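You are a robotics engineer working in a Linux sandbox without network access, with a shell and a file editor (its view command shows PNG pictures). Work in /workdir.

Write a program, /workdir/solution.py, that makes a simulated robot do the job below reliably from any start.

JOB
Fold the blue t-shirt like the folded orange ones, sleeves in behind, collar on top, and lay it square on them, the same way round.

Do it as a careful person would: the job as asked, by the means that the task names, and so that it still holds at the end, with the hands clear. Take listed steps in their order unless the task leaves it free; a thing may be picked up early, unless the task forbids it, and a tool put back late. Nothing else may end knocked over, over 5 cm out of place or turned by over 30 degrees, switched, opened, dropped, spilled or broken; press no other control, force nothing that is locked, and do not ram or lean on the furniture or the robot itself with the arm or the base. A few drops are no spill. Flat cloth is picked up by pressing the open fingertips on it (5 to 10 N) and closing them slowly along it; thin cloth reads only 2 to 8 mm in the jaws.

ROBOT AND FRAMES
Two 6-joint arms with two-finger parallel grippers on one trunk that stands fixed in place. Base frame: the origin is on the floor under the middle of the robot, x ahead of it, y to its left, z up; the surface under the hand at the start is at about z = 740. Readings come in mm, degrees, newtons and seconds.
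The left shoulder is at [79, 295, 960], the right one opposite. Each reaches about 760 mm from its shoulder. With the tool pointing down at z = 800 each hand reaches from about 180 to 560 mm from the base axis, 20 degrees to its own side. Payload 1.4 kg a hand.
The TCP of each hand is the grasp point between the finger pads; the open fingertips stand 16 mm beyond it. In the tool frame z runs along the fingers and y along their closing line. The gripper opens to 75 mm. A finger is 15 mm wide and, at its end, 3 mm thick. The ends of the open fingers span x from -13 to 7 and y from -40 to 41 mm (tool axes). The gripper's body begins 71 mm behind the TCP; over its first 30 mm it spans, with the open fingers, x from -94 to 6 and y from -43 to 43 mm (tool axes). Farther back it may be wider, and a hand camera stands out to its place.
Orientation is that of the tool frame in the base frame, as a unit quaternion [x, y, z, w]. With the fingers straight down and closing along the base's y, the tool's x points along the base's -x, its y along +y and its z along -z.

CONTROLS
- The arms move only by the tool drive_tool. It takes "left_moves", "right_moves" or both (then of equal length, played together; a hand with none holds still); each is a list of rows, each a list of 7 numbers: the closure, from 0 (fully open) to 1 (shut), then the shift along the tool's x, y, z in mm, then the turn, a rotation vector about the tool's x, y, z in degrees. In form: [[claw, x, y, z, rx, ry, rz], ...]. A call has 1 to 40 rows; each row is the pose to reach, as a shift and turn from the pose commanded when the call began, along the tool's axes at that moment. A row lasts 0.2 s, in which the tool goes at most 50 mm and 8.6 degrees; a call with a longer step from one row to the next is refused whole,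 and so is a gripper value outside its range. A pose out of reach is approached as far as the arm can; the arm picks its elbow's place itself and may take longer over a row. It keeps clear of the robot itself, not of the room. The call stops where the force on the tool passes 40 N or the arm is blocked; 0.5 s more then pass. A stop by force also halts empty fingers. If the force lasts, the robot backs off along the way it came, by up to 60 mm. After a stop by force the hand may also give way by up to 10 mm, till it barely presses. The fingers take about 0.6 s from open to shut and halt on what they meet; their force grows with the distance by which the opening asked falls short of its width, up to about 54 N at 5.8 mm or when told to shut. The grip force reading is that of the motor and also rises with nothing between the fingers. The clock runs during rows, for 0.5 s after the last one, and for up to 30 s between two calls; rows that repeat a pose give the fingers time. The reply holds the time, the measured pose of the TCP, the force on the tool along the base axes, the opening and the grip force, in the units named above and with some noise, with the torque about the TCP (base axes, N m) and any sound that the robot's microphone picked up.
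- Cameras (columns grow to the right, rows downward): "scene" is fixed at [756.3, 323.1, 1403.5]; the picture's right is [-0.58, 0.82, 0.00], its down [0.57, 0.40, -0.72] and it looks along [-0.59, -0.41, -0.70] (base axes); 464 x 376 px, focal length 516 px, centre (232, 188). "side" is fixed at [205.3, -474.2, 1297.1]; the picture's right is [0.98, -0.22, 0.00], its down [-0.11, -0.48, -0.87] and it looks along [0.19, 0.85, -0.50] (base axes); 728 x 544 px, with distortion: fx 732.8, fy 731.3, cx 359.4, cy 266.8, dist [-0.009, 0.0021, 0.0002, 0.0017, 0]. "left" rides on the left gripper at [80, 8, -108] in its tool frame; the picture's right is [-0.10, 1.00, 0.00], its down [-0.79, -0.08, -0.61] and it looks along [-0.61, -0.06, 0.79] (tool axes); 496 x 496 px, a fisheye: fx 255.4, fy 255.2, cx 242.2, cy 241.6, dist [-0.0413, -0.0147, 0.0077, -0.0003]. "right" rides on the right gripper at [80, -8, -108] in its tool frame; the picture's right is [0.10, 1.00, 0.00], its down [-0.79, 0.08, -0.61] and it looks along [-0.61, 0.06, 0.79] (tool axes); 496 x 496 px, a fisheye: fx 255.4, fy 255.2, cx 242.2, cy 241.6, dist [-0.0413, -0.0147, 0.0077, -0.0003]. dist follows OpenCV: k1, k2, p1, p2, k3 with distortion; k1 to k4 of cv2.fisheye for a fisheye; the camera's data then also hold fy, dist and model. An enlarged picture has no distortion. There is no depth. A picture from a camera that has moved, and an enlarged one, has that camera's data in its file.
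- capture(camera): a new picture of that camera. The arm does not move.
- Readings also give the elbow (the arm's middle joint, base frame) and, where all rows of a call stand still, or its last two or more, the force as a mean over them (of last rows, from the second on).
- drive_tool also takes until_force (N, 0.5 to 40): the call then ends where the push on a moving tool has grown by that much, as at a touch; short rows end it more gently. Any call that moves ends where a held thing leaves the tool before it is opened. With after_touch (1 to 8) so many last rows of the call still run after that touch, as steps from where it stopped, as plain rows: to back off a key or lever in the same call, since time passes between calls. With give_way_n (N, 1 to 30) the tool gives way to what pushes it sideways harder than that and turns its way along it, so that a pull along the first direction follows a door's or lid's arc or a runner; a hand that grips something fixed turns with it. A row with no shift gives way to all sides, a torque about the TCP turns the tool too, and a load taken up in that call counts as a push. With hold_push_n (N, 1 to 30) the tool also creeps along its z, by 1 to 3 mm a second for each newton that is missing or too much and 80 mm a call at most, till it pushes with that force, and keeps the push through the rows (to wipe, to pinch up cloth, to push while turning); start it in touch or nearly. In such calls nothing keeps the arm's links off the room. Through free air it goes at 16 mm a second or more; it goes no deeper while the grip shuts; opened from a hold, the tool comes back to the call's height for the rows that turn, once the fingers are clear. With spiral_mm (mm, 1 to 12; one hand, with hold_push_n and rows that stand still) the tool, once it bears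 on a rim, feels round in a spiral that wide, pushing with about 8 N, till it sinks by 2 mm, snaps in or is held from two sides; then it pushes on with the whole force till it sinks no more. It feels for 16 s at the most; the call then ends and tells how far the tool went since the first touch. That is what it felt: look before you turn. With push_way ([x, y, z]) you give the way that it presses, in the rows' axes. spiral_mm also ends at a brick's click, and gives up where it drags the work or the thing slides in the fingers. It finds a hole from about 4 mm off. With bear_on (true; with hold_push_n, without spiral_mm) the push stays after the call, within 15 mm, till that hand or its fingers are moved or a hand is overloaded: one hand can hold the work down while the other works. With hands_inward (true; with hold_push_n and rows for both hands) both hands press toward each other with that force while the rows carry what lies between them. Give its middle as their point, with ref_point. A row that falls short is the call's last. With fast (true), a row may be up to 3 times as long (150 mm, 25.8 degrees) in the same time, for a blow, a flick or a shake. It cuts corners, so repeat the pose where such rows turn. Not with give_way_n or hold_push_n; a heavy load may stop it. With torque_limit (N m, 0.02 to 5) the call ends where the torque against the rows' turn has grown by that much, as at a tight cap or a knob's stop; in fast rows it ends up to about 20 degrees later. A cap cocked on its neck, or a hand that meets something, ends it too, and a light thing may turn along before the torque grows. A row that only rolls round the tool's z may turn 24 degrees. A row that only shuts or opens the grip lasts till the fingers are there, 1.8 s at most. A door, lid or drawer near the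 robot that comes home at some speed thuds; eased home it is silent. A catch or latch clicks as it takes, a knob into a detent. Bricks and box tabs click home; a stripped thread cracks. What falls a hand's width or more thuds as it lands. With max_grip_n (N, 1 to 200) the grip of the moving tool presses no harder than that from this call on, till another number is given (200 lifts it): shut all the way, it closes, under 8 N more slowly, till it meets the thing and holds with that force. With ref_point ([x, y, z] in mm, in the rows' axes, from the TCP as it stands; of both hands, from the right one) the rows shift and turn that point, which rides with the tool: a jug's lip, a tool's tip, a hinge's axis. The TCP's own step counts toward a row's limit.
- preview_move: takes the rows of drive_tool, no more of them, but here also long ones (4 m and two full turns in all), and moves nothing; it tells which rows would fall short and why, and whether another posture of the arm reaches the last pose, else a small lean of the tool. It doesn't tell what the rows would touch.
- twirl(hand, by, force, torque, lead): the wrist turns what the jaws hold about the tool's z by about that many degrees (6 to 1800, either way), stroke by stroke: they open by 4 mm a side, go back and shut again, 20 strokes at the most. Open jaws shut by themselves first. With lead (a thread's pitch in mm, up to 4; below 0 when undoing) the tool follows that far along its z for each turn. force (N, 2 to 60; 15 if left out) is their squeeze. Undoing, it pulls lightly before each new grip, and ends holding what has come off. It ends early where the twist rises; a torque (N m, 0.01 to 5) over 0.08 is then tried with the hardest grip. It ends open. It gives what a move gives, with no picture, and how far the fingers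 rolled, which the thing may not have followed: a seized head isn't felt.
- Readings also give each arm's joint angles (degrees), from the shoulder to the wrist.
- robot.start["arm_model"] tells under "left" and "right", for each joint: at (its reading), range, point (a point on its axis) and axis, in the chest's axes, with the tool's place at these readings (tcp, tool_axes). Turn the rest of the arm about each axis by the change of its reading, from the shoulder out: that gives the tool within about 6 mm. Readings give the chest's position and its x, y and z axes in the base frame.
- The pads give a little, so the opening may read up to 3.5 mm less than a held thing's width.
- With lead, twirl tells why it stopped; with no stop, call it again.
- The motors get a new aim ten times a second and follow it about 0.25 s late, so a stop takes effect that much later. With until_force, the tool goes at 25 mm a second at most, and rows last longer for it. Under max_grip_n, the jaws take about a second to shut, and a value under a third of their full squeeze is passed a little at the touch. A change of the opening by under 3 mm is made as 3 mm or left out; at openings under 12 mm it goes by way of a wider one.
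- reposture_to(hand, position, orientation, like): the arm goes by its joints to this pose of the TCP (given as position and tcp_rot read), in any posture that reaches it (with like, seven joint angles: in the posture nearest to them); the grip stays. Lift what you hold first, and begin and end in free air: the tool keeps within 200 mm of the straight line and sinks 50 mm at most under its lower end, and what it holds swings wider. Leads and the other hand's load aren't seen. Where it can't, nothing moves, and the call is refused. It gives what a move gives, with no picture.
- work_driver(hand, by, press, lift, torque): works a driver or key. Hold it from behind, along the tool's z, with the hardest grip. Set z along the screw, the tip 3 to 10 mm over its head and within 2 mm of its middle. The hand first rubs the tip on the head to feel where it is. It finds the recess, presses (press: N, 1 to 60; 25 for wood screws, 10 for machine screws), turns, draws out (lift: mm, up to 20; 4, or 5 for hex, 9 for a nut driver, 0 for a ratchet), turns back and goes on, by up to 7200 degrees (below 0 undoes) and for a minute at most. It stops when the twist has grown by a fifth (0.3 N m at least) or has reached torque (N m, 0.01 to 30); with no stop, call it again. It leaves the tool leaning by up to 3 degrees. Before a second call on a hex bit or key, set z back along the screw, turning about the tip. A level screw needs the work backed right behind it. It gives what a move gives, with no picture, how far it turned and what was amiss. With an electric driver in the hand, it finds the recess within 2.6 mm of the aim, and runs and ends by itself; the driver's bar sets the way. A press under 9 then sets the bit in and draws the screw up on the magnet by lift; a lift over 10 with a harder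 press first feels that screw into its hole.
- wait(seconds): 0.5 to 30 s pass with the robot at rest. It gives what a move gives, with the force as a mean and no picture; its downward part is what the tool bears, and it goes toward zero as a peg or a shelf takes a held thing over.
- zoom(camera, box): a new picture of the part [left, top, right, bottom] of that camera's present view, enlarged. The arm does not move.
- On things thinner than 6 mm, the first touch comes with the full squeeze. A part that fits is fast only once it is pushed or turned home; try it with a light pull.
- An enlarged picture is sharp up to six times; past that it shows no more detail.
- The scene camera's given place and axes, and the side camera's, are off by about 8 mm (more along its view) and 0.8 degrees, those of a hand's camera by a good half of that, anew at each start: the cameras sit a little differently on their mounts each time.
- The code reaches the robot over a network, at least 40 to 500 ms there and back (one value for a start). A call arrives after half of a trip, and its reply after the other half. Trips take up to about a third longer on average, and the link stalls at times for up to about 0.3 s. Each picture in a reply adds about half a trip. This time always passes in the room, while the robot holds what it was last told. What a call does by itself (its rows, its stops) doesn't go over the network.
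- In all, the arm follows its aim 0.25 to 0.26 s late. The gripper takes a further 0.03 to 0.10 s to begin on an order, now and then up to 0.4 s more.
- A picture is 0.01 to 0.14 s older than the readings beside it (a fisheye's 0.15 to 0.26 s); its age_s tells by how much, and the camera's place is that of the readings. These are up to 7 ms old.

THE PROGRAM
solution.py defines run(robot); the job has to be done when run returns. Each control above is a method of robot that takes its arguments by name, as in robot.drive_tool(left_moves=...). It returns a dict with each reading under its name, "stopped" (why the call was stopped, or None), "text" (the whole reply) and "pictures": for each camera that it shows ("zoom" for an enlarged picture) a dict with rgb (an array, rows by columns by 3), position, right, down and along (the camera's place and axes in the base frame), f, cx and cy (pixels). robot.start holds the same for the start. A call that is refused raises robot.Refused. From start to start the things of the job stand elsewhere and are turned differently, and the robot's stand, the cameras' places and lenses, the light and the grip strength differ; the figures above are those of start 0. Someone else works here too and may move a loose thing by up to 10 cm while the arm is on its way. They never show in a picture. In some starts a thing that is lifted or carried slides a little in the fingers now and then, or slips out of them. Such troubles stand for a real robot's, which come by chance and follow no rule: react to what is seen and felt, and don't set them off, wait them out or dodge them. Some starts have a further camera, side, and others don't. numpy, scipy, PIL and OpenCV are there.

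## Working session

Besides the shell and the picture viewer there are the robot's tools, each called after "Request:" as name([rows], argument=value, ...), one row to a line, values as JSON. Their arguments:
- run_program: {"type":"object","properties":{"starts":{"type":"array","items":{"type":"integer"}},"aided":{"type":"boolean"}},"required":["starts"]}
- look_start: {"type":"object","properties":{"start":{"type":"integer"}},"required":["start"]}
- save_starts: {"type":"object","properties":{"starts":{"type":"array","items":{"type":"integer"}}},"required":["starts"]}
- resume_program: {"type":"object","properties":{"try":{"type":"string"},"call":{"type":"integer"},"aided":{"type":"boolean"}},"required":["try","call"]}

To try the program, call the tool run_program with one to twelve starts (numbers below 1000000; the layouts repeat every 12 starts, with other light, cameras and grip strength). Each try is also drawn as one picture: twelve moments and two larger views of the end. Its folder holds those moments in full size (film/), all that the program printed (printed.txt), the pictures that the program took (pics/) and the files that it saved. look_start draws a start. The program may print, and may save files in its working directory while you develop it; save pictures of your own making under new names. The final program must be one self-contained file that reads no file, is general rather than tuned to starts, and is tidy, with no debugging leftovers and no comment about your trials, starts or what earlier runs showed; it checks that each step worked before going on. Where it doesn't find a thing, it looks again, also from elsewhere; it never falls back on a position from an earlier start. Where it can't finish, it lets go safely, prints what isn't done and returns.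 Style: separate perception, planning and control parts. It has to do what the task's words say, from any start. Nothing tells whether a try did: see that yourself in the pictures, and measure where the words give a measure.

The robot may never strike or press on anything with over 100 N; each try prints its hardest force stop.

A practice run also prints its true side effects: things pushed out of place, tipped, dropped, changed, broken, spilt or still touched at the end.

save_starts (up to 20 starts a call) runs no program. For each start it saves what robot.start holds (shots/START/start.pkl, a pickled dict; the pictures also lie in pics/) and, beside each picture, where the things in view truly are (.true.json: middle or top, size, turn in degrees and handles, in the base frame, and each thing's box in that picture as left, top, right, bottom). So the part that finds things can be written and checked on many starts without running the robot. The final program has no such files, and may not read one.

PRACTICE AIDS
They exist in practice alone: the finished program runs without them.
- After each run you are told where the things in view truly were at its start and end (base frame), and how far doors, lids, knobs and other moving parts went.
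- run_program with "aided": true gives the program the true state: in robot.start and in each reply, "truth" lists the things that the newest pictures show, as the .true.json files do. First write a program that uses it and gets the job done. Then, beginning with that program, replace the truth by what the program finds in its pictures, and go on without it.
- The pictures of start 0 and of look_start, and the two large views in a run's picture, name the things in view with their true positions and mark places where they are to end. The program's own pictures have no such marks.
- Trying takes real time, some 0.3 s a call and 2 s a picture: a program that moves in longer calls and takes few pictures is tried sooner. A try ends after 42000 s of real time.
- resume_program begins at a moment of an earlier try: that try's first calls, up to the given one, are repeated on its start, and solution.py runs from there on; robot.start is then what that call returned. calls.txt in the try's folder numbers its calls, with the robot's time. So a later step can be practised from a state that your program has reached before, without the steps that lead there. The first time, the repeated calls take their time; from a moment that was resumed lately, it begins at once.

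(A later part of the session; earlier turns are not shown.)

View /workdir/runs/003_start0/film.png

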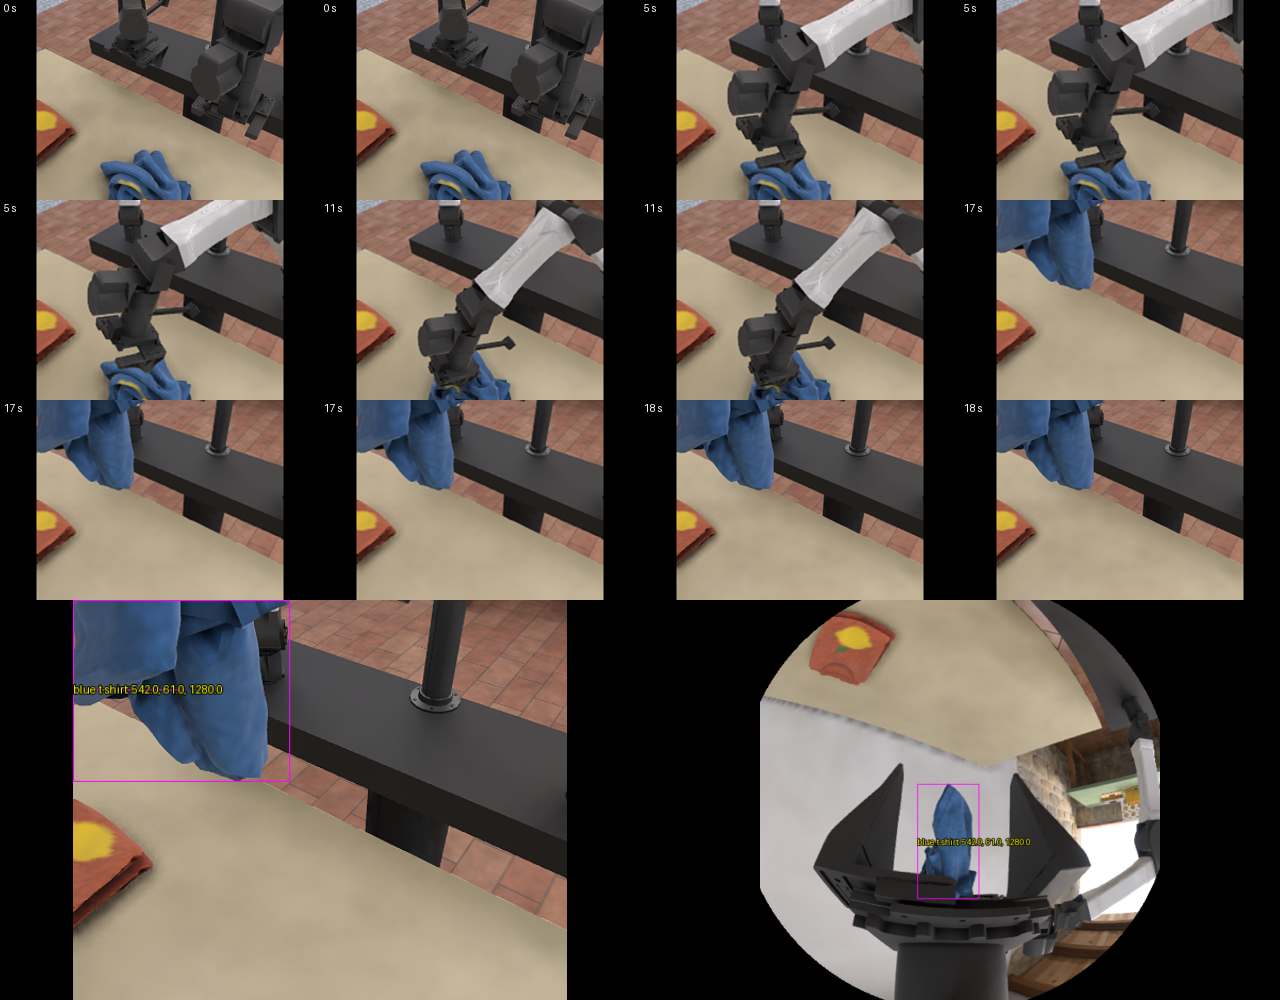

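```bash
cd /workdir; cat > dev/mont.py <<'E'
import sys,cv2,numpy as np,pickle
# mont.py out cols size files...
out,cols,size=sys.argv[1],int(sys.argv[2]),int(sys.argv[3]);ims=[]
for f in sys.argv[4:]:
    im=pickle.load(open(f,'rb'))['pic']['rgb'][...,::-1].copy() if f.endswith('.pkl') else cv2.imread(f)
    k=size/max(im.shape[:2]);im=cv2.resize(im,None,fx=k,fy=k,interpolation=cv2.INTER_AREA if k<1 else cv2.INTER_CUBIC)
    cv2.putText(im,'/'.join(f.split('/')[-2:]).replace('shot_','').replace('start','s').rsplit('.',1)[0][-34:],(3,14),0,.45,(0,255,0),1);ims.append(im)
H=max(i.shape[0] for i in ims);W=max(i.shape[1] for i in ims)
ims=[np.pad(i,((0,H-i.shape[0]),(0,W-i.shape[1]),(0,0))) for i in ims]
while len(ims)%cols: ims.append(np.zeros_like(ims[0]))
cv2.imwrite(out,np.vstack([np.hstack(ims[i:i+cols]) for i in range(0,len(ims),cols)]))
E
python3 dev/mont.py /tmp/m.png 3 496 runs/003_start0/shot_00{1,2,3,4,5,7}*.pkl; cat runs/003_start0/pics/004_zoom.json runs/003_start0/pics/002_left.json
```

```text
{"position": [152.3, 243.7, 1222.7], "right": [0.6306, 0.7738, 0.0601], "down": [0.1268, -0.1791, 0.9756], "along": [0.7657, -0.6076, -0.2111], "f": 115.6, "cx": 247.8, "cy": 247.8, "age_s": 0.213}{"position": [152.3, 243.7, 1222.7], "right": [0.6305, 0.7739, 0.0602], "down": [0.1268, -0.1792, 0.9756], "along": [0.7658, -0.6075, -0.2112], "f": 255.4, "cx": 242.2, "cy": 241.6, "fy": 255.2, "dist": [-0.0413, -0.0147, 0.0077, -0.0003], "model": "fisheye", "age_s": 0.215}
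```

View /tmp/m.png

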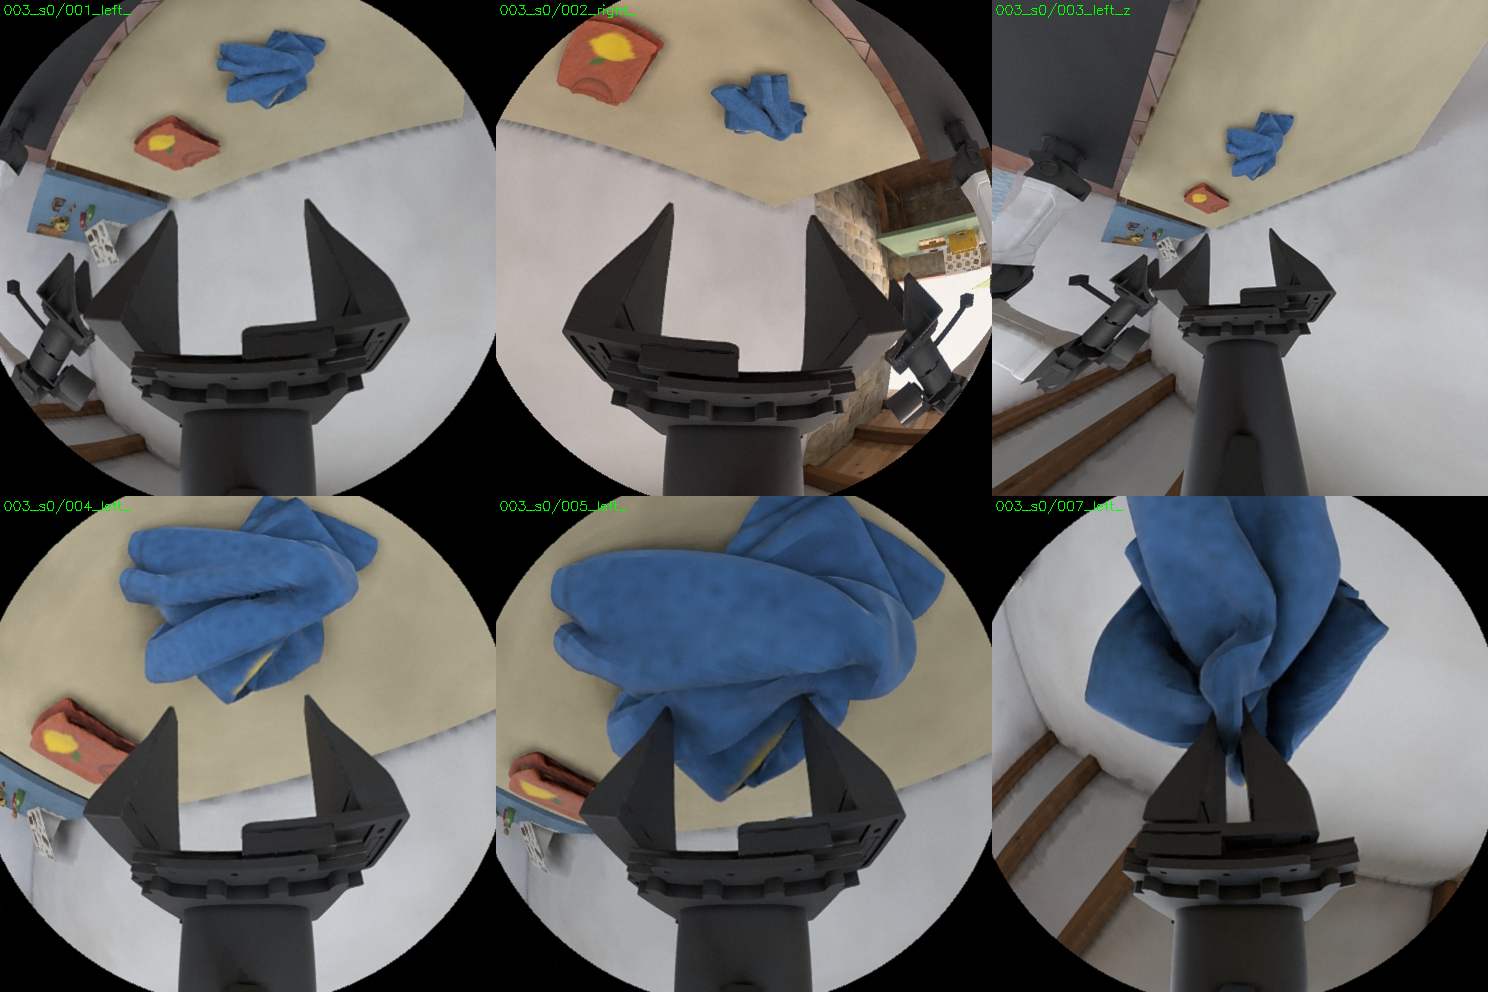

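Request:
run_program(starts=[0,1,2,3,4,5,6,7,8,9,10,11], aided=true)

```text
start 0: the program ran to its end; ended at 50 s after 58 calls; force stops 0; side effects: none; picture: runs/004_start0/film.png
truly, at the start (base frame, mm): blue t-shirt middle [490.0, 77.0, 766.0], its own corners (two of the hem, then the upper outer ends) [[435.0, 53.0, 746.0], [461.0, 101.0, 742.0], [500.0, 44.0, 741.0], [486.0, 223.0, 747.0]], the middle of its top edge [529.0, 116.0, 742.0], 20% lying open; folded orange t-shirt middle [560.0, -316.0, 771.0], turned -92.0 degrees; folded orange t-shirt middle [557.0, -315.0, 750.0], turned -95.0 degrees
truly, at the end (base frame, mm): blue t-shirt middle [490.0, 77.0, 766.0], its own corners (two of the hem, then the upper outer ends) [[435.0, 53.0, 746.0], [461.0, 101.0, 742.0], [500.0, 44.0, 741.0], [486.0, 223.0, 747.0]], the middle of its top edge [529.0, 116.0, 742.0], 20% lying open
.4] F [-1.8, 0.3, -0.2] w 75.1 None
  t=23.2 real=3.4 r cmd [ 391.5 -182.6 1019. ] err [ 0.2 -0.1  1.1] [ 0.2  0.  -0.2] F [7.4, 4.4, 4.7] w 75.1 None
  snap 13 left  (496, 496, 3) real=1.2
  snap 14 right  (496, 496, 3) real=1.4
  t=27.4 real=2.4 l cmd [ 377.3  186.3 1024.6] err [0.3 0.3 0.3] [ 0.1 -0.1 -0.1] F [1.7, -0.7, 1.7] w 75.1 None
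  t=27.4 real=2.4 r cmd [ 377.3 -186.3 1024.6] err [-0.7  0.3 -0.5] [-0.1  0.2  0.2] F [-5.6, -1.1, -3.6] w 75.1 None
  snap 15 left  (496, 496, 3) real=1.4
  snap 16 right  (496, 496, 3) real=1.3
  t=31.1 real=2.0 l cmd [ 398.   311.8 1030. ] err [-0.8 -1.4 -0.1] [-0.2  0.2 -0.2] F [-1.0, 0.0, 0.4] w 75.1 None
  t=31.1 real=2.0 r cmd [ 398.  -311.8 1030. ] err [-0.3  1.7  0.5] [0.2 0.3 0.3] F [6.9, 0.9, 3.8] w 75.1 None
  snap 17 left  (496, 496, 3) real=1.0
  snap 18 right  (496, 496, 3) real=1.1
  t=34.1 real=1.4 l cmd [494.5 262.  992.8] err [0.1 1.3 0.4] [ 0.3 -0.2 -0. ] F [-15.0, 0.1, -5.9] w 75.1 None
  t=34.1 real=1.4 r cmd [ 494.5 -262.   992.8] err [ 1.8  0.1 -0.5] [ 0.2 -0.6  0.1] F [-8.3, 0.0, -3.1] w 75.1 None
  snap 19 left  (496, 496, 3) real=1.3
  snap 20 right  (496, 496, 3) real=1.3
  t=37.2 real=1.2 l cmd [542.  257.8 912.5] err [-0.3  1.   0.6] [0.  0.2 0.1] F [-7.5, -0.2, -1.7] w 75.1 None
  t=37.2 real=1.2 r cmd [ 542.  -257.8  912.5] err [-1.1 -0.8 -2.5] [-0.1  0.3  0.1] F [1.6, 0.9, 2.0] w 75.1 None
  snap 21 left  (496, 496, 3) real=1.3
  snap 22 right  (496, 496, 3) real=1.1
  t=40.4 real=1.2 l cmd [453.3 300.  896.7] err [-0.4 -0.5  0.2] [ 0.1  0.3 -0.1] F [-7.7, 0.2, -2.3] w 75.1 None
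  t=40.4 real=1.2 r cmd [ 453.3 -300.   896.7] err [-2.1  0.8 -2.3] [0.1 0.7 0.2] F [4.6, -0.4, -0.1] w 75.1 None
  snap 23 left  (496, 496, 3) real=1.0
  snap 24 right  (496, 496, 3) real=1.3
  t=44.0 real=1.7 l cmd [ 308.2  366.5 1105. ] err [ 1.  -1.3 -2.6] [ 0.2  0.1 -0.1] F [0.6, -0.8, -0.6] w 75.1 None
  t=44.0 real=1.7 r cmd [ 308.2 -366.5 1105. ] err [-0.7  0.2 -1.1] [ 0.1  0.2 -0.1] F [-0.6, 0.2, -3.5] w 75.1 None
  snap 25 left  (496, 496, 3) real=1.1
  snap 26 right  (496, 496, 3) real=1.5
  t=47.4 real=1.7 l cmd [ 268.8  202.6 1142.8] err [ 1.9 -2.8 -1.6] [-0.1  0.4 -0. ] F [-1.1, 2.2, -4.0] w 75.1 None
  t=47.4 real=1.7 r cmd [ 268.8 -202.6 1142.8] err [ 1.4  0.9 -0.9] [ 0.1  0.4 -0.3] F [-0.3, -1.9, -3.9] w 75.1 None
  snap 27 left  (496, 496, 3) real=1.1
  snap 28 right  (496, 496, 3) real=1.4
  snap 29 left z (496, 496, 3) real=1.1
  snap 30 right z (496, 496, 3) real=0.9
wall 1798907209.6614952

start 1: the program ran to its end; ended at 68 s after 58 calls; force stops 0; side effects: none; picture: runs/004_start1/film.png
truly, at the start (base frame, mm): blue t-shirt middle [498.0, 130.0, 766.0], its own corners (two of the hem, then the upper outer ends) [[442.0, 109.0, 746.0], [471.0, 155.0, 742.0], [507.0, 96.0, 741.0], [504.0, 276.0, 747.0]], the middle of its top edge [540.0, 166.0, 742.0], 20% lying open; folded orange t-shirt middle [450.0, -377.0, 771.0], turned -80.0 degrees; folded orange t-shirt middle [450.0, -367.0, 750.0], turned -83.0 degrees
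truly, at the end (base frame, mm): blue t-shirt middle [498.0, 130.0, 766.0], its own corners (two of the hem, then the upper outer ends) [[442.0, 109.0, 746.0], [471.0, 155.0, 742.0], [507.0, 96.0, 741.0], [504.0, 276.0, 747.0]], the middle of its top edge [540.0, 166.0, 742.0], 20% lying open; folded orange t-shirt middle [450.0, -377.0, 771.0], turned -80.0 degrees
 0.2] F [0.2, 0.1, 0.8] w 75.1 None
  t=31.1 real=3.2 r cmd [ 391.5 -182.6 1019. ] err [ 0.5 -0.3 -0.1] [ 0.1  0.1 -0.1] F [-4.7, -2.1, -4.0] w 75.1 None
  snap 13 left  (496, 496, 3) real=1.5
  snap 14 right  (496, 496, 3) real=1.5
  t=36.5 real=2.3 l cmd [ 377.3  186.3 1024.6] err [-0.2  0.2 -1.1] [ 0.5  0.1 -0.2] F [-3.6, 0.6, -3.6] w 75.1 None
  t=36.5 real=2.3 r cmd [ 377.3 -186.3 1024.6] err [0.5 0.1 0. ] [-0.2 -0.2  0.2] F [8.3, 1.9, 5.1] w 75.1 None
  snap 15 left  (496, 496, 3) real=1.3
  snap 16 right  (496, 496, 3) real=1.6
  t=41.4 real=2.2 l cmd [ 398.   311.8 1030. ] err [-0.1 -0.4 -0.8] [-0.3 -0.  -0. ] F [7.5, -2.8, 3.7] w 75.1 None
  t=41.4 real=2.2 r cmd [ 398.  -311.8 1030. ] err [0.1 1.6 0. ] [0.2 0.3 0.4] F [8.1, 2.4, 4.9] w 75.1 None
  snap 17 left  (496, 496, 3) real=1.8
  snap 18 right  (496, 496, 3) real=1.3
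  t=45.8 real=1.5 l cmd [494.5 262.  992.8] err [ 0.9 -0.6  1.1] [ 0.3 -0.4 -0. ] F [-11.8, 1.1, -5.2] w 75.1 None
  t=45.8 real=1.5 r cmd [ 494.5 -262.   992.8] err [3.4 1.3 2.3] [ 0.  -0.8  0.2] F [-13.5, -0.4, -7.5] w 75.1 None
  snap 19 left  (496, 496, 3) real=1.3
  snap 20 right  (496, 496, 3) real=1.3
  t=50.0 real=1.6 l cmd [542.  257.8 912.5] err [ 0.3 -0.2  1.5] [-0.   0.2 -0.1] F [4.0, -0.6, 3.2] w 75.1 None
  t=50.0 real=1.6 r cmd [ 542.  -257.8  912.5] err [ 0.8  0.3 -1.8] [-0.1  0.3  0. ] F [10.2, 1.6, 1.2] w 75.1 None
  snap 21 left  (496, 496, 3) real=1.1
  snap 22 right  (496, 496, 3) real=1.3
  t=54.4 real=1.5 l cmd [453.3 300.  896.7] err [-0.4 -0.1 -2.1] [ 0.   0.5 -0.2] F [8.4, -0.3, 0.7] w 75.1 None
  t=54.4 real=1.5 r cmd [ 453.3 -300.   896.7] err [ 0.6  2.  -2. ] [-0.   0.4  0.1] F [9.7, 0.8, 0.4] w 75.1 None
  snap 23 left  (496, 496, 3) real=1.3
  snap 24 right  (496, 496, 3) real=1.7
  t=59.4 real=1.8 l cmd [ 308.2  366.5 1105. ] err [ 1.6  0.2 -2.3] [ 0.1  0.3 -0.3] F [-0.6, -2.0, -3.9] w 75.1 None
  t=59.4 real=1.8 r cmd [ 308.2 -366.5 1105. ] err [ 1.6 -0.4 -1.2] [-0.   0.3  0.4] F [-1.1, 1.9, -3.9] w 75.1 None
  snap 25 left  (496, 496, 3) real=1.9
  snap 26 right  (496, 496, 3) real=1.3
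  t=64.2 real=2.2 l cmd [ 268.8  202.6 1142.8] err [ 1.  -0.3 -1.6] [-0.1 -0.   0.1] F [0.3, 2.8, -5.2] w 75.1 None
  t=64.2 real=2.2 r cmd [ 268.8 -202.6 1142.8] err [ 1.9  0.  -1. ] [ 0.2  0.1 -0.3] F [2.4, -1.3, 2.4] w 75.1 None
  snap 27 left  (496, 496, 3) real=1.1
  snap 28 right  (496, 496, 3) real=2.0
  snap 29 left z (496, 496, 3) real=1.5
  snap 30 right z (496, 496, 3) real=1.3
wall 1798907226.3350122

start 2: the program ran to its end; ended at 44 s after 58 calls; force stops 0; side effects: none; picture: runs/004_start2/film.png
truly, at the start (base frame, mm): blue t-shirt middle [445.0, -49.0, 766.0], its own corners (two of the hem, then the upper outer ends) [[386.0, -50.0, 746.0], [428.0, -17.0, 742.0], [442.0, -84.0, 741.0], [498.0, 87.0, 747.0]], the middle of its top edge [497.0, -29.0, 742.0], 20% lying open; folded orange t-shirt middle [494.0, -412.0, 771.0], turned -107.0 degrees; folded orange t-shirt middle [492.0, -409.0, 750.0], turned -110.0 degrees
truly, at the end (base frame, mm): blue t-shirt middle [445.0, -49.0, 766.0], its own corners (two of the hem, then the upper outer ends) [[386.0, -50.0, 746.0], [428.0, -17.0, 742.0], [442.0, -84.0, 741.0], [498.0, 87.0, 747.0]], the middle of its top edge [497.0, -29.0, 742.0], 20% lying open
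 F [-5.8, 2.4, -4.2] w 74.9 None
  t=20.6 real=3.4 r cmd [ 391.5 -182.6 1019. ] err [-0.1  0.4 -0.5] [-0.1  0.1 -0.3] F [-4.8, -2.9, -4.4] w 74.9 None
  snap 13 left  (496, 496, 3) real=1.3
  snap 14 right  (496, 496, 3) real=1.1
  t=24.5 real=2.2 l cmd [ 377.3  186.3 1024.6] err [ 0.2  0.3 -0.8] [ 0.2 -0.1 -0.3] F [-0.3, -1.5, -1.2] w 74.9 None
  t=24.5 real=2.2 r cmd [ 377.3 -186.3 1024.6] err [ 0.6  0.7 -1.1] [-0.3  0.1  0.4] F [7.1, 2.0, 3.3] w 74.9 None
  snap 15 left  (496, 496, 3) real=1.2
  snap 16 right  (496, 496, 3) real=1.0
  t=27.9 real=1.8 l cmd [ 398.   311.8 1030. ] err [-0.9 -0.3 -0.5] [-0.2  0.1  0. ] F [-4.0, 1.3, -3.4] w 74.9 None
  t=27.9 real=1.8 r cmd [ 398.  -311.8 1030. ] err [ 0.6  2.4 -0.9] [0.1 0.  0.2] F [-2.9, -1.2, -3.2] w 74.9 None
  snap 17 left  (496, 496, 3) real=1.0
  snap 18 right  (496, 496, 3) real=1.1
  t=30.4 real=1.0 l cmd [494.5 262.  992.8] err [-2.5  0.5  0.2] [ 0.3 -0.1  0.1] F [-14.3, 0.7, -7.3] w 74.9 None
  t=30.4 real=1.0 r cmd [ 494.5 -262.   992.8] err [-0.3  0.1 -0.2] [-0.2  0.   0.1] F [-14.0, 0.0, -6.4] w 74.9 None
  snap 19 left  (496, 496, 3) real=1.0
  snap 20 right  (496, 496, 3) real=0.9
  t=33.0 real=1.1 l cmd [542.  257.8 912.5] err [-1.1  0.9  3. ] [ 0.2 -0.3  0.1] F [-1.3, 0.6, 2.2] w 74.9 None
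  t=33.0 real=1.1 r cmd [ 542.  -257.8  912.5] err [0.9 0.2 1.4] [-0.1  0.   0. ] F [7.5, 0.7, 2.9] w 74.9 None
  snap 21 left  (496, 496, 3) real=0.8
  snap 22 right  (496, 496, 3) real=0.8
  t=35.6 real=1.1 l cmd [453.3 300.  896.7] err [-1.1 -0.7  1.1] [ 0.2 -0.  -0.2] F [7.7, -1.1, 1.3] w 74.9 None
  t=35.6 real=1.1 r cmd [ 453.3 -300.   896.7] err [ 0.9  0.7 -0.6] [-0.1  0.3  0.1] F [9.3, 1.0, -0.7] w 74.9 None
  snap 23 left  (496, 496, 3) real=1.1
  snap 24 right  (496, 496, 3) real=0.8
  t=38.9 real=1.7 l cmd [ 308.2  366.5 1105. ] err [-0.7  2.2 -0.9] [0.1 0.1 0.1] F [2.9, -0.9, 1.1] w 74.9 None
  t=38.9 real=1.7 r cmd [ 308.2 -366.5 1105. ] err [ 1.2  0.  -1.9] [-0.3 -0.  -0. ] F [3.5, 1.3, 3.2] w 74.9 None
  snap 25 left  (496, 496, 3) real=1.0
  snap 26 right  (496, 496, 3) real=0.9
  t=42.2 real=1.5 l cmd [ 268.8  202.6 1142.8] err [ 0.9  0.8 -2.3] [-0.1  0.1 -0.4] F [-0.9, 0.3, -2.3] w 74.9 None
  t=42.2 real=1.5 r cmd [ 268.8 -202.6 1142.8] err [ 0.7 -0.2  0.2] [0.3 0.2 0.2] F [-1.8, -2.4, -7.3] w 74.9 None
  snap 27 left  (496, 496, 3) real=0.8
  snap 28 right  (496, 496, 3) real=0.7
  snap 29 left z (496, 496, 3) real=0.8
  snap 30 right z (496, 496, 3) real=0.8
wall 1798907248.7335796

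start 3: the program ran to its end; ended at 63 s after 58 calls; force stops 0; side effects: none; picture: runs/004_start3/film.png
truly, at the start (base frame, mm): blue t-shirt middle [553.0, 35.0, 766.0], its own corners (two of the hem, then the upper outer ends) [[507.0, -4.0, 746.0], [518.0, 49.0, 742.0], [572.0, 6.0, 741.0], [508.0, 174.0, 747.0]], the middle of its top edge [580.0, 83.0, 742.0], 20% lying open; folded orange t-shirt middle [443.0, -321.0, 771.0], turned -93.0 degrees; folded orange t-shirt middle [441.0, -320.0, 750.0], turned -96.0 degrees
truly, at the end (base frame, mm): blue t-shirt middle [553.0, 35.0, 766.0], its own corners (two of the hem, then the upper outer ends) [[507.0, -4.0, 746.0], [518.0, 49.0, 742.0], [572.0, 6.0, 741.0], [508.0, 174.0, 747.0]], the middle of its top edge [580.0, 83.0, 742.0], 20% lying open; folded orange t-shirt middle [443.0, -321.0, 771.0], turned -93.0 degrees; folded orange t-shirt middle [441.0, -320.0, 750.0], turned -96.0 degrees
0.4] F [-2.8, 0.4, -0.8] w 75.1 None
  t=28.6 real=3.4 r cmd [ 391.5 -182.6 1019. ] err [-0.4 -0.1 -0.4] [ 0.2  0.2 -0.4] F [-6.8, -2.8, -4.3] w 75.1 None
  snap 13 left  (496, 496, 3) real=1.8
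  snap 14 right  (496, 496, 3) real=1.6
  t=33.7 real=2.7 l cmd [ 377.3  186.3 1024.6] err [-0.   0.5 -1.4] [ 0.6  0.1 -0.2] F [1.1, -0.9, 0.3] w 75.1 None
  t=33.7 real=2.7 r cmd [ 377.3 -186.3 1024.6] err [-0.  -0.3 -0.7] [-0.2  0.2  0.4] F [0.8, 0.0, 0.7] w 75.1 None
  snap 15 left  (496, 496, 3) real=1.6
  snap 16 right  (496, 496, 3) real=1.4
  t=38.2 real=1.9 l cmd [ 398.   311.8 1030. ] err [-0.3 -1.5 -0.6] [-0.3  0.2 -0.3] F [7.7, -2.1, 3.4] w 75.1 None
  t=38.2 real=1.9 r cmd [ 398.  -311.8 1030. ] err [ 0.6  0.1 -0.3] [ 0.3  0.2 -0.1] F [-4.6, -1.2, -2.8] w 75.1 None
  snap 17 left  (496, 496, 3) real=1.2
  snap 18 right  (496, 496, 3) real=1.5
  t=42.4 real=1.7 l cmd [494.5 262.  992.8] err [0.1 0.4 0.8] [ 0.3 -0.1  0.1] F [1.6, -0.2, 1.5] w 75.1 None
  t=42.4 real=1.7 r cmd [ 494.5 -262.   992.8] err [ 0.1 -0.6  1.6] [-0.2 -0.2  0.1] F [-14.5, -1.0, -7.1] w 75.1 None
  snap 19 left  (496, 496, 3) real=1.6
  snap 20 right  (496, 496, 3) real=1.2
  t=46.3 real=1.2 l cmd [542.  257.8 912.5] err [0.5 0.4 1.9] [0.1 0.  0.1] F [3.3, -0.7, 0.1] w 75.1 None
  t=46.3 real=1.2 r cmd [ 542.  -257.8  912.5] err [ 0.7 -0.6 -0.6] [ 0.2  0.2 -0. ] F [3.2, 0.2, 1.4] w 75.1 None
  snap 21 left  (496, 496, 3) real=1.1
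  snap 22 right  (496, 496, 3) real=1.5
  t=50.2 real=1.2 l cmd [453.3 300.  896.7] err [ 0.4 -0.4 -1.9] [0.1 0.1 0. ] F [9.1, -0.5, 1.0] w 75.1 None
  t=50.2 real=1.2 r cmd [ 453.3 -300.   896.7] err [-0.1  1.9 -2.5] [-0.   0.7  0.2] F [9.4, 1.7, 1.1] w 75.1 None
  snap 23 left  (496, 496, 3) real=1.8
  snap 24 right  (496, 496, 3) real=1.3
  t=54.7 real=2.1 l cmd [ 308.2  366.5 1105. ] err [ 0.3  0.4 -0.5] [ 0.1 -0.1 -0. ] F [-3.1, -1.4, -6.2] w 75.1 None
  t=54.7 real=2.1 r cmd [ 308.2 -366.5 1105. ] err [ 1.1  0.1 -1.8] [-0.   0.2  0.4] F [-3.1, 0.2, -5.7] w 75.1 None
  snap 25 left  (496, 496, 3) real=1.2
  snap 26 right  (496, 496, 3) real=1.6
  t=59.0 real=2.0 l cmd [ 268.8  202.6 1142.8] err [ 0.8 -1.2 -2.8] [ 0.2  0.  -0.1] F [-0.6, 1.8, -5.6] w 75.1 None
  t=59.0 real=2.0 r cmd [ 268.8 -202.6 1142.8] err [ 1.5 -0.9 -2.5] [ 0.1  0.6 -0.5] F [2.1, 2.8, 2.7] w 75.1 None
  snap 27 left  (496, 496, 3) real=1.3
  snap 28 right  (496, 496, 3) real=1.5
  snap 29 left z (496, 496, 3) real=1.4
  snap 30 right z (496, 496, 3) real=1.2
wall 1798907217.8042371

start 4: the program ran to its end; ended at 48 s after 58 calls; force stops 0; side effects: none; picture: runs/004_start4/film.png
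truly, at the start (base frame, mm): blue t-shirt middle [459.0, -356.0, 766.0], its own corners (two of the hem, then the upper outer ends) [[419.0, -313.0, 746.0], [472.0, -321.0, 742.0], [431.0, -377.0, 741.0], [596.0, -305.0, 747.0]], the middle of its top edge [509.0, -381.0, 742.0], 20% lying open; folded orange t-shirt middle [141.0, -578.0, 771.0], turned -158.0 degrees; folded orange t-shirt middle [146.0, -572.0, 750.0], turned -161.0 degrees
truly, at the end (base frame, mm): blue t-shirt middle [459.0, -356.0, 766.0], its own corners (two of the hem, then the upper outer ends) [[419.0, -313.0, 746.0], [472.0, -321.0, 742.0], [431.0, -377.0, 741.0], [596.0, -305.0, 747.0]], the middle of its top edge [509.0, -381.0, 742.0], 20% lying open
0.2] F [-1.3, -0.5, -0.6] w 75.0 None
  t=22.7 real=3.7 r cmd [ 391.5 -182.6 1019. ] err [ 0.3 -0.8 -1.9] [ 0.1  0.1 -0.1] F [-3.7, -2.0, -3.5] w 75.0 None
  snap 13 left  (496, 496, 3) real=1.8
  snap 14 right  (496, 496, 3) real=1.4
  t=26.9 real=2.2 l cmd [ 377.3  186.3 1024.6] err [-0.3  0.8 -0.5] [ 0.3  0.2 -0.3] F [-2.9, -0.9, -1.2] w 75.0 None
  t=26.9 real=2.2 r cmd [ 377.3 -186.3 1024.6] err [-0.  -1.  -1.3] [-0.5  0.1  0.2] F [-3.7, -0.8, -2.8] w 75.0 None
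  snap 15 left  (496, 496, 3) real=1.1
  snap 16 right  (496, 496, 3) real=1.1
  t=30.3 real=1.6 l cmd [ 398.   311.8 1030. ] err [-0.7  0.4 -0.1] [-0.2  0.2  0. ] F [5.0, -2.8, 2.5] w 75.0 None
  t=30.3 real=1.6 r cmd [ 398.  -311.8 1030. ] err [1.  1.6 0.7] [ 0.4 -0.1  0.3] F [-7.4, -2.3, -5.3] w 75.0 None
  snap 17 left  (496, 496, 3) real=1.2
  snap 18 right  (496, 496, 3) real=1.1
  t=33.2 real=1.5 l cmd [494.5 262.  992.8] err [-3.3 -3.5  3.4] [ 0.2 -0.5 -0.2] F [0.4, 0.0, 0.2] w 75.0 None
  t=33.2 real=1.5 r cmd [ 494.5 -262.   992.8] err [-0.2  3.6 -3.1] [ 0.1 -0.1  0.2] F [-13.8, -0.1, -6.8] w 75.0 None
  snap 19 left  (496, 496, 3) real=1.1
  snap 20 right  (496, 496, 3) real=1.1
  t=36.1 real=1.7 l cmd [542.  257.8 912.5] err [ 0.2 -2.5  2.6] [ 0.2 -0.3 -0. ] F [2.4, -1.0, 3.0] w 75.0 None
  t=36.1 real=1.7 r cmd [ 542.  -257.8  912.5] err [ 1.8  4.2 -0.1] [0.  0.3 0.1] F [6.7, 0.9, 2.5] w 75.0 None
  snap 21 left  (496, 496, 3) real=1.1
  snap 22 right  (496, 496, 3) real=1.0
  t=39.0 real=1.2 l cmd [453.3 300.  896.7] err [-0.8 -0.9  0.5] [ 0.1  0.5 -0.1] F [6.6, -0.8, 0.9] w 75.0 None
  t=39.0 real=1.2 r cmd [ 453.3 -300.   896.7] err [-2.5  4.1 -1.2] [0.2 0.4 0.2] F [10.6, 1.7, 0.2] w 75.0 None
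  snap 23 left  (496, 496, 3) real=1.2
  snap 24 right  (496, 496, 3) real=1.1
  t=42.4 real=1.9 l cmd [ 308.2  366.5 1105. ] err [ 2.5 -1.   2. ] [ 0.1 -0.  -0.3] F [-0.9, -1.1, -4.1] w 75.0 None
  t=42.4 real=1.9 r cmd [ 308.2 -366.5 1105. ] err [-2.5 -0.6  0. ] [0.2 0.5 0.2] F [3.9, -2.0, 3.3] w 75.0 None
  snap 25 left  (496, 496, 3) real=1.2
  snap 26 right  (496, 496, 3) real=1.1
  t=45.9 real=1.7 l cmd [ 268.8  202.6 1142.8] err [3.  2.2 0.2] [-0.  -0.   0.1] F [-3.0, -0.6, -5.6] w 75.0 None
  t=45.9 real=1.7 r cmd [ 268.8 -202.6 1142.8] err [1.1 1.6 2.5] [ 0.3  0.1 -0.8] F [0.6, 0.1, -1.4] w 75.0 None
  snap 27 left  (496, 496, 3) real=1.4
  snap 28 right  (496, 496, 3) real=1.4
  snap 29 left z (496, 496, 3) real=1.3
  snap 30 right z (496, 496, 3) real=0.9
wall 1798907212.864244

start 5: the program ran to its end; ended at 51 s after 58 calls; force stops 0; side effects: none; picture: runs/004_start5/film.png
truly, at the start (base frame, mm): blue t-shirt middle [392.0, 265.0, 766.0], its own corners (two of the hem, then the upper outer ends) [[383.0, 206.0, 746.0], [357.0, 253.0, 742.0], [425.0, 256.0, 741.0], [266.0, 339.0, 747.0]], the middle of its top edge [380.0, 319.0, 742.0], 20% lying open; folded orange t-shirt middle [611.0, 74.0, 771.0], turned -58.0 degrees; folded orange t-shirt middle [609.0, 73.0, 750.0], turned -61.0 degrees
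truly, at the end (base frame, mm): blue t-shirt middle [392.0, 265.0, 766.0], its own corners (two of the hem, then the upper outer ends) [[383.0, 206.0, 746.0], [357.0, 253.0, 742.0], [425.0, 256.0, 741.0], [266.0, 339.0, 747.0]], the middle of its top edge [380.0, 319.0, 742.0], 20% lying open
 F [-7.2, 2.6, -5.5] w 75.1 None
  t=24.1 real=2.8 r cmd [ 391.5 -182.6 1019. ] err [ 0.2 -1.1  0.7] [ 0.1 -0.2 -0.5] F [4.9, 2.6, 4.1] w 75.1 None
  snap 13 left  (496, 496, 3) real=1.6
  snap 14 right  (496, 496, 3) real=2.1
  t=28.6 real=2.6 l cmd [ 377.3  186.3 1024.6] err [-0.7  0.2 -2.2] [ 0.3  0.3 -0.3] F [-0.5, -0.4, -1.1] w 75.1 None
  t=28.6 real=2.6 r cmd [ 377.3 -186.3 1024.6] err [0.1 0.7 0.2] [-0.2 -0.1  0.3] F [1.8, 2.1, 2.2] w 75.1 None
  snap 15 left  (496, 496, 3) real=1.6
  snap 16 right  (496, 496, 3) real=1.4
  t=32.3 real=1.6 l cmd [ 398.   311.8 1030. ] err [ 0.7 -0.5 -1.1] [-0.2  0.1 -0.1] F [2.1, -1.7, -0.9] w 75.1 None
  t=32.3 real=1.6 r cmd [ 398.  -311.8 1030. ] err [-0.1 -0.  -0.4] [ 0.2  0.2 -0.1] F [3.1, 2.9, 2.4] w 75.1 None
  snap 17 left  (496, 496, 3) real=1.0
  snap 18 right  (496, 496, 3) real=1.2
  t=35.4 real=1.3 l cmd [494.5 262.  992.8] err [-1.3 -1.1 -1.1] [ 0.3 -0.3 -0.2] F [-2.2, -0.5, -0.4] w 75.1 None
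  t=35.4 real=1.3 r cmd [ 494.5 -262.   992.8] err [-1.5  0.6  0.7] [-0.2 -0.1  0.1] F [-14.6, -0.5, -7.3] w 75.1 None
  snap 19 left  (496, 496, 3) real=1.1
  snap 20 right  (496, 496, 3) real=1.4
  t=38.6 real=1.1 l cmd [542.  257.8 912.5] err [ 0.6 -1.4  1.6] [ 0.1 -0.2 -0. ] F [0.7, 0.4, 1.9] w 75.1 None
  t=38.6 real=1.1 r cmd [ 542.  -257.8  912.5] err [-0.6 -0.1  1.4] [-0.2 -0.2  0. ] F [11.5, 1.5, 0.8] w 75.1 None
  snap 21 left  (496, 496, 3) real=1.2
  snap 22 right  (496, 496, 3) real=1.2
  t=41.8 real=1.5 l cmd [453.3 300.  896.7] err [ 1.6 -1.5 -1.9] [-0.1  0.5 -0.1] F [7.7, -1.0, 1.0] w 75.1 None
  t=41.8 real=1.5 r cmd [ 453.3 -300.   896.7] err [-0.1  2.7 -1.5] [-0.   0.2  0.2] F [1.5, 0.8, -1.3] w 75.1 None
  snap 23 left  (496, 496, 3) real=1.0
  snap 24 right  (496, 496, 3) real=1.3
  t=45.5 real=1.9 l cmd [ 308.2  366.5 1105. ] err [ 4.   0.5 -2.9] [0.1 0.4 0.1] F [0.7, -1.5, -3.5] w 75.1 None
  t=45.5 real=2.0 r cmd [ 308.2 -366.5 1105. ] err [ 1.  -0.5 -2.9] [-0.1  0.3  0. ] F [0.3, 0.2, -2.3] w 75.1 None
  snap 25 left  (496, 496, 3) real=1.1
  snap 26 right  (496, 496, 3) real=1.6
  t=49.0 real=1.8 l cmd [ 268.8  202.6 1142.8] err [ 3.  -0.2 -2.9] [ 0.1  0.3 -0.1] F [-1.2, 4.1, -6.9] w 75.1 None
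  t=49.0 real=1.8 r cmd [ 268.8 -202.6 1142.8] err [ 1.1  1.7 -2.1] [0.2 0.  0. ] F [-1.1, -2.2, -6.7] w 75.1 None
  snap 27 left  (496, 496, 3) real=1.2
  snap 28 right  (496, 496, 3) real=1.2
  snap 29 left z (496, 496, 3) real=1.2
  snap 30 right z (496, 496, 3) real=1.2
wall 1798907210.6159708

start 6: the program ran to its end; ended at 44 s after 58 calls; force stops 0; side effects: none; picture: runs/004_start6/film.png
truly, at the start (base frame, mm): blue t-shirt middle [551.0, -87.0, 766.0], its own corners (two of the hem, then the upper outer ends) [[498.0, -113.0, 746.0], [521.0, -65.0, 742.0], [563.0, -120.0, 741.0], [541.0, 59.0, 747.0]], the middle of its top edge [589.0, -46.0, 742.0], 20% lying open
truly, at the end (base frame, mm): blue t-shirt middle [551.0, -87.0, 766.0], its own corners (two of the hem, then the upper outer ends) [[498.0, -113.0, 746.0], [521.0, -65.0, 742.0], [563.0, -120.0, 741.0], [541.0, 59.0, 747.0]], the middle of its top edge [589.0, -46.0, 742.0], 20% lying open
0.2] F [-5.9, 2.4, -4.3] w 75.1 None
  t=21.3 real=3.0 r cmd [ 391.5 -182.6 1019. ] err [-0.3  0.1  0.1] [ 0.1 -0.  -0.2] F [3.9, 1.0, 3.3] w 75.1 None
  snap 13 left  (496, 496, 3) real=1.5
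  snap 14 right  (496, 496, 3) real=1.4
  t=25.1 real=2.0 l cmd [ 377.3  186.3 1024.6] err [-0.4  0.6 -1.6] [0.1 0.2 0. ] F [6.4, -1.6, 2.7] w 75.1 None
  t=25.1 real=2.0 r cmd [ 377.3 -186.3 1024.6] err [ 0.1 -0.4 -0.4] [-0.3  0.2  0.3] F [-6.4, -0.6, -4.5] w 75.1 None
  snap 15 left  (496, 496, 3) real=1.0
  snap 16 right  (496, 496, 3) real=1.1
  t=28.4 real=2.1 l cmd [ 398.   311.8 1030. ] err [ 0.6 -0.7 -2. ] [-0.1  0.1  0. ] F [-1.8, 1.0, 0.1] w 75.1 None
  t=28.4 real=2.1 r cmd [ 398.  -311.8 1030. ] err [ 0.5  1.  -1.8] [0.1 0.4 0.2] F [0.2, 0.8, -1.5] w 75.1 None
  snap 17 left  (496, 496, 3) real=1.1
  snap 18 right  (496, 496, 3) real=0.8
  t=31.0 real=0.9 l cmd [494.5 262.  992.8] err [ 0.7  0.7 -1. ] [ 0.1 -0.1  0.1] F [-11.8, -0.2, -6.0] w 75.1 None
  t=31.0 real=0.9 r cmd [ 494.5 -262.   992.8] err [0.7 0.9 1.7] [-0.2 -0.3  0.2] F [-11.4, -0.4, -5.7] w 75.1 None
  snap 19 left  (496, 496, 3) real=1.0
  snap 20 right  (496, 496, 3) real=0.8
  t=33.6 real=1.0 l cmd [542.  257.8 912.5] err [-0.2  0.2  1.1] [0.  0.3 0.1] F [-0.9, 1.2, 2.8] w 75.1 None
  t=33.6 real=1.0 r cmd [ 542.  -257.8  912.5] err [ 0.3 -0.6 -0.8] [-0.   0.  -0.1] F [9.3, 1.9, 2.2] w 75.1 None
  snap 21 left  (496, 496, 3) real=0.9
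  snap 22 right  (496, 496, 3) real=0.9
  t=36.2 real=1.1 l cmd [453.3 300.  896.7] err [ 3.8 -1.4 -1.9] [ 0.   0.4 -0.2] F [4.2, -0.7, 0.6] w 75.1 None
  t=36.2 real=1.1 r cmd [ 453.3 -300.   896.7] err [ 0.5 -0.6 -3.2] [-0.   0.3  0.1] F [9.3, 0.5, 1.4] w 75.1 None
  snap 23 left  (496, 496, 3) real=1.1
  snap 24 right  (496, 496, 3) real=0.9
  t=39.4 real=1.5 l cmd [ 308.2  366.5 1105. ] err [-0.9 -1.1 -1.5] [-0.  -0.   0.1] F [-1.6, -1.6, -6.3] w 75.1 None
  t=39.4 real=1.5 r cmd [ 308.2 -366.5 1105. ] err [ 4.3 -0.2  1. ] [-0.  -0.   0.2] F [1.7, 1.7, -2.0] w 75.1 None
  snap 25 left  (496, 496, 3) real=0.8
  snap 26 right  (496, 496, 3) real=0.8
  t=42.4 real=1.4 l cmd [ 268.8  202.6 1142.8] err [-2.8  2.6 -0.3] [-0.2  0.1  0.1] F [2.7, -3.0, 6.6] w 75.1 None
  t=42.4 real=1.4 r cmd [ 268.8 -202.6 1142.8] err [ 1.3  0.5 -2.2] [-0.1 -0.1  0.1] F [3.3, -1.9, 3.8] w 75.1 None
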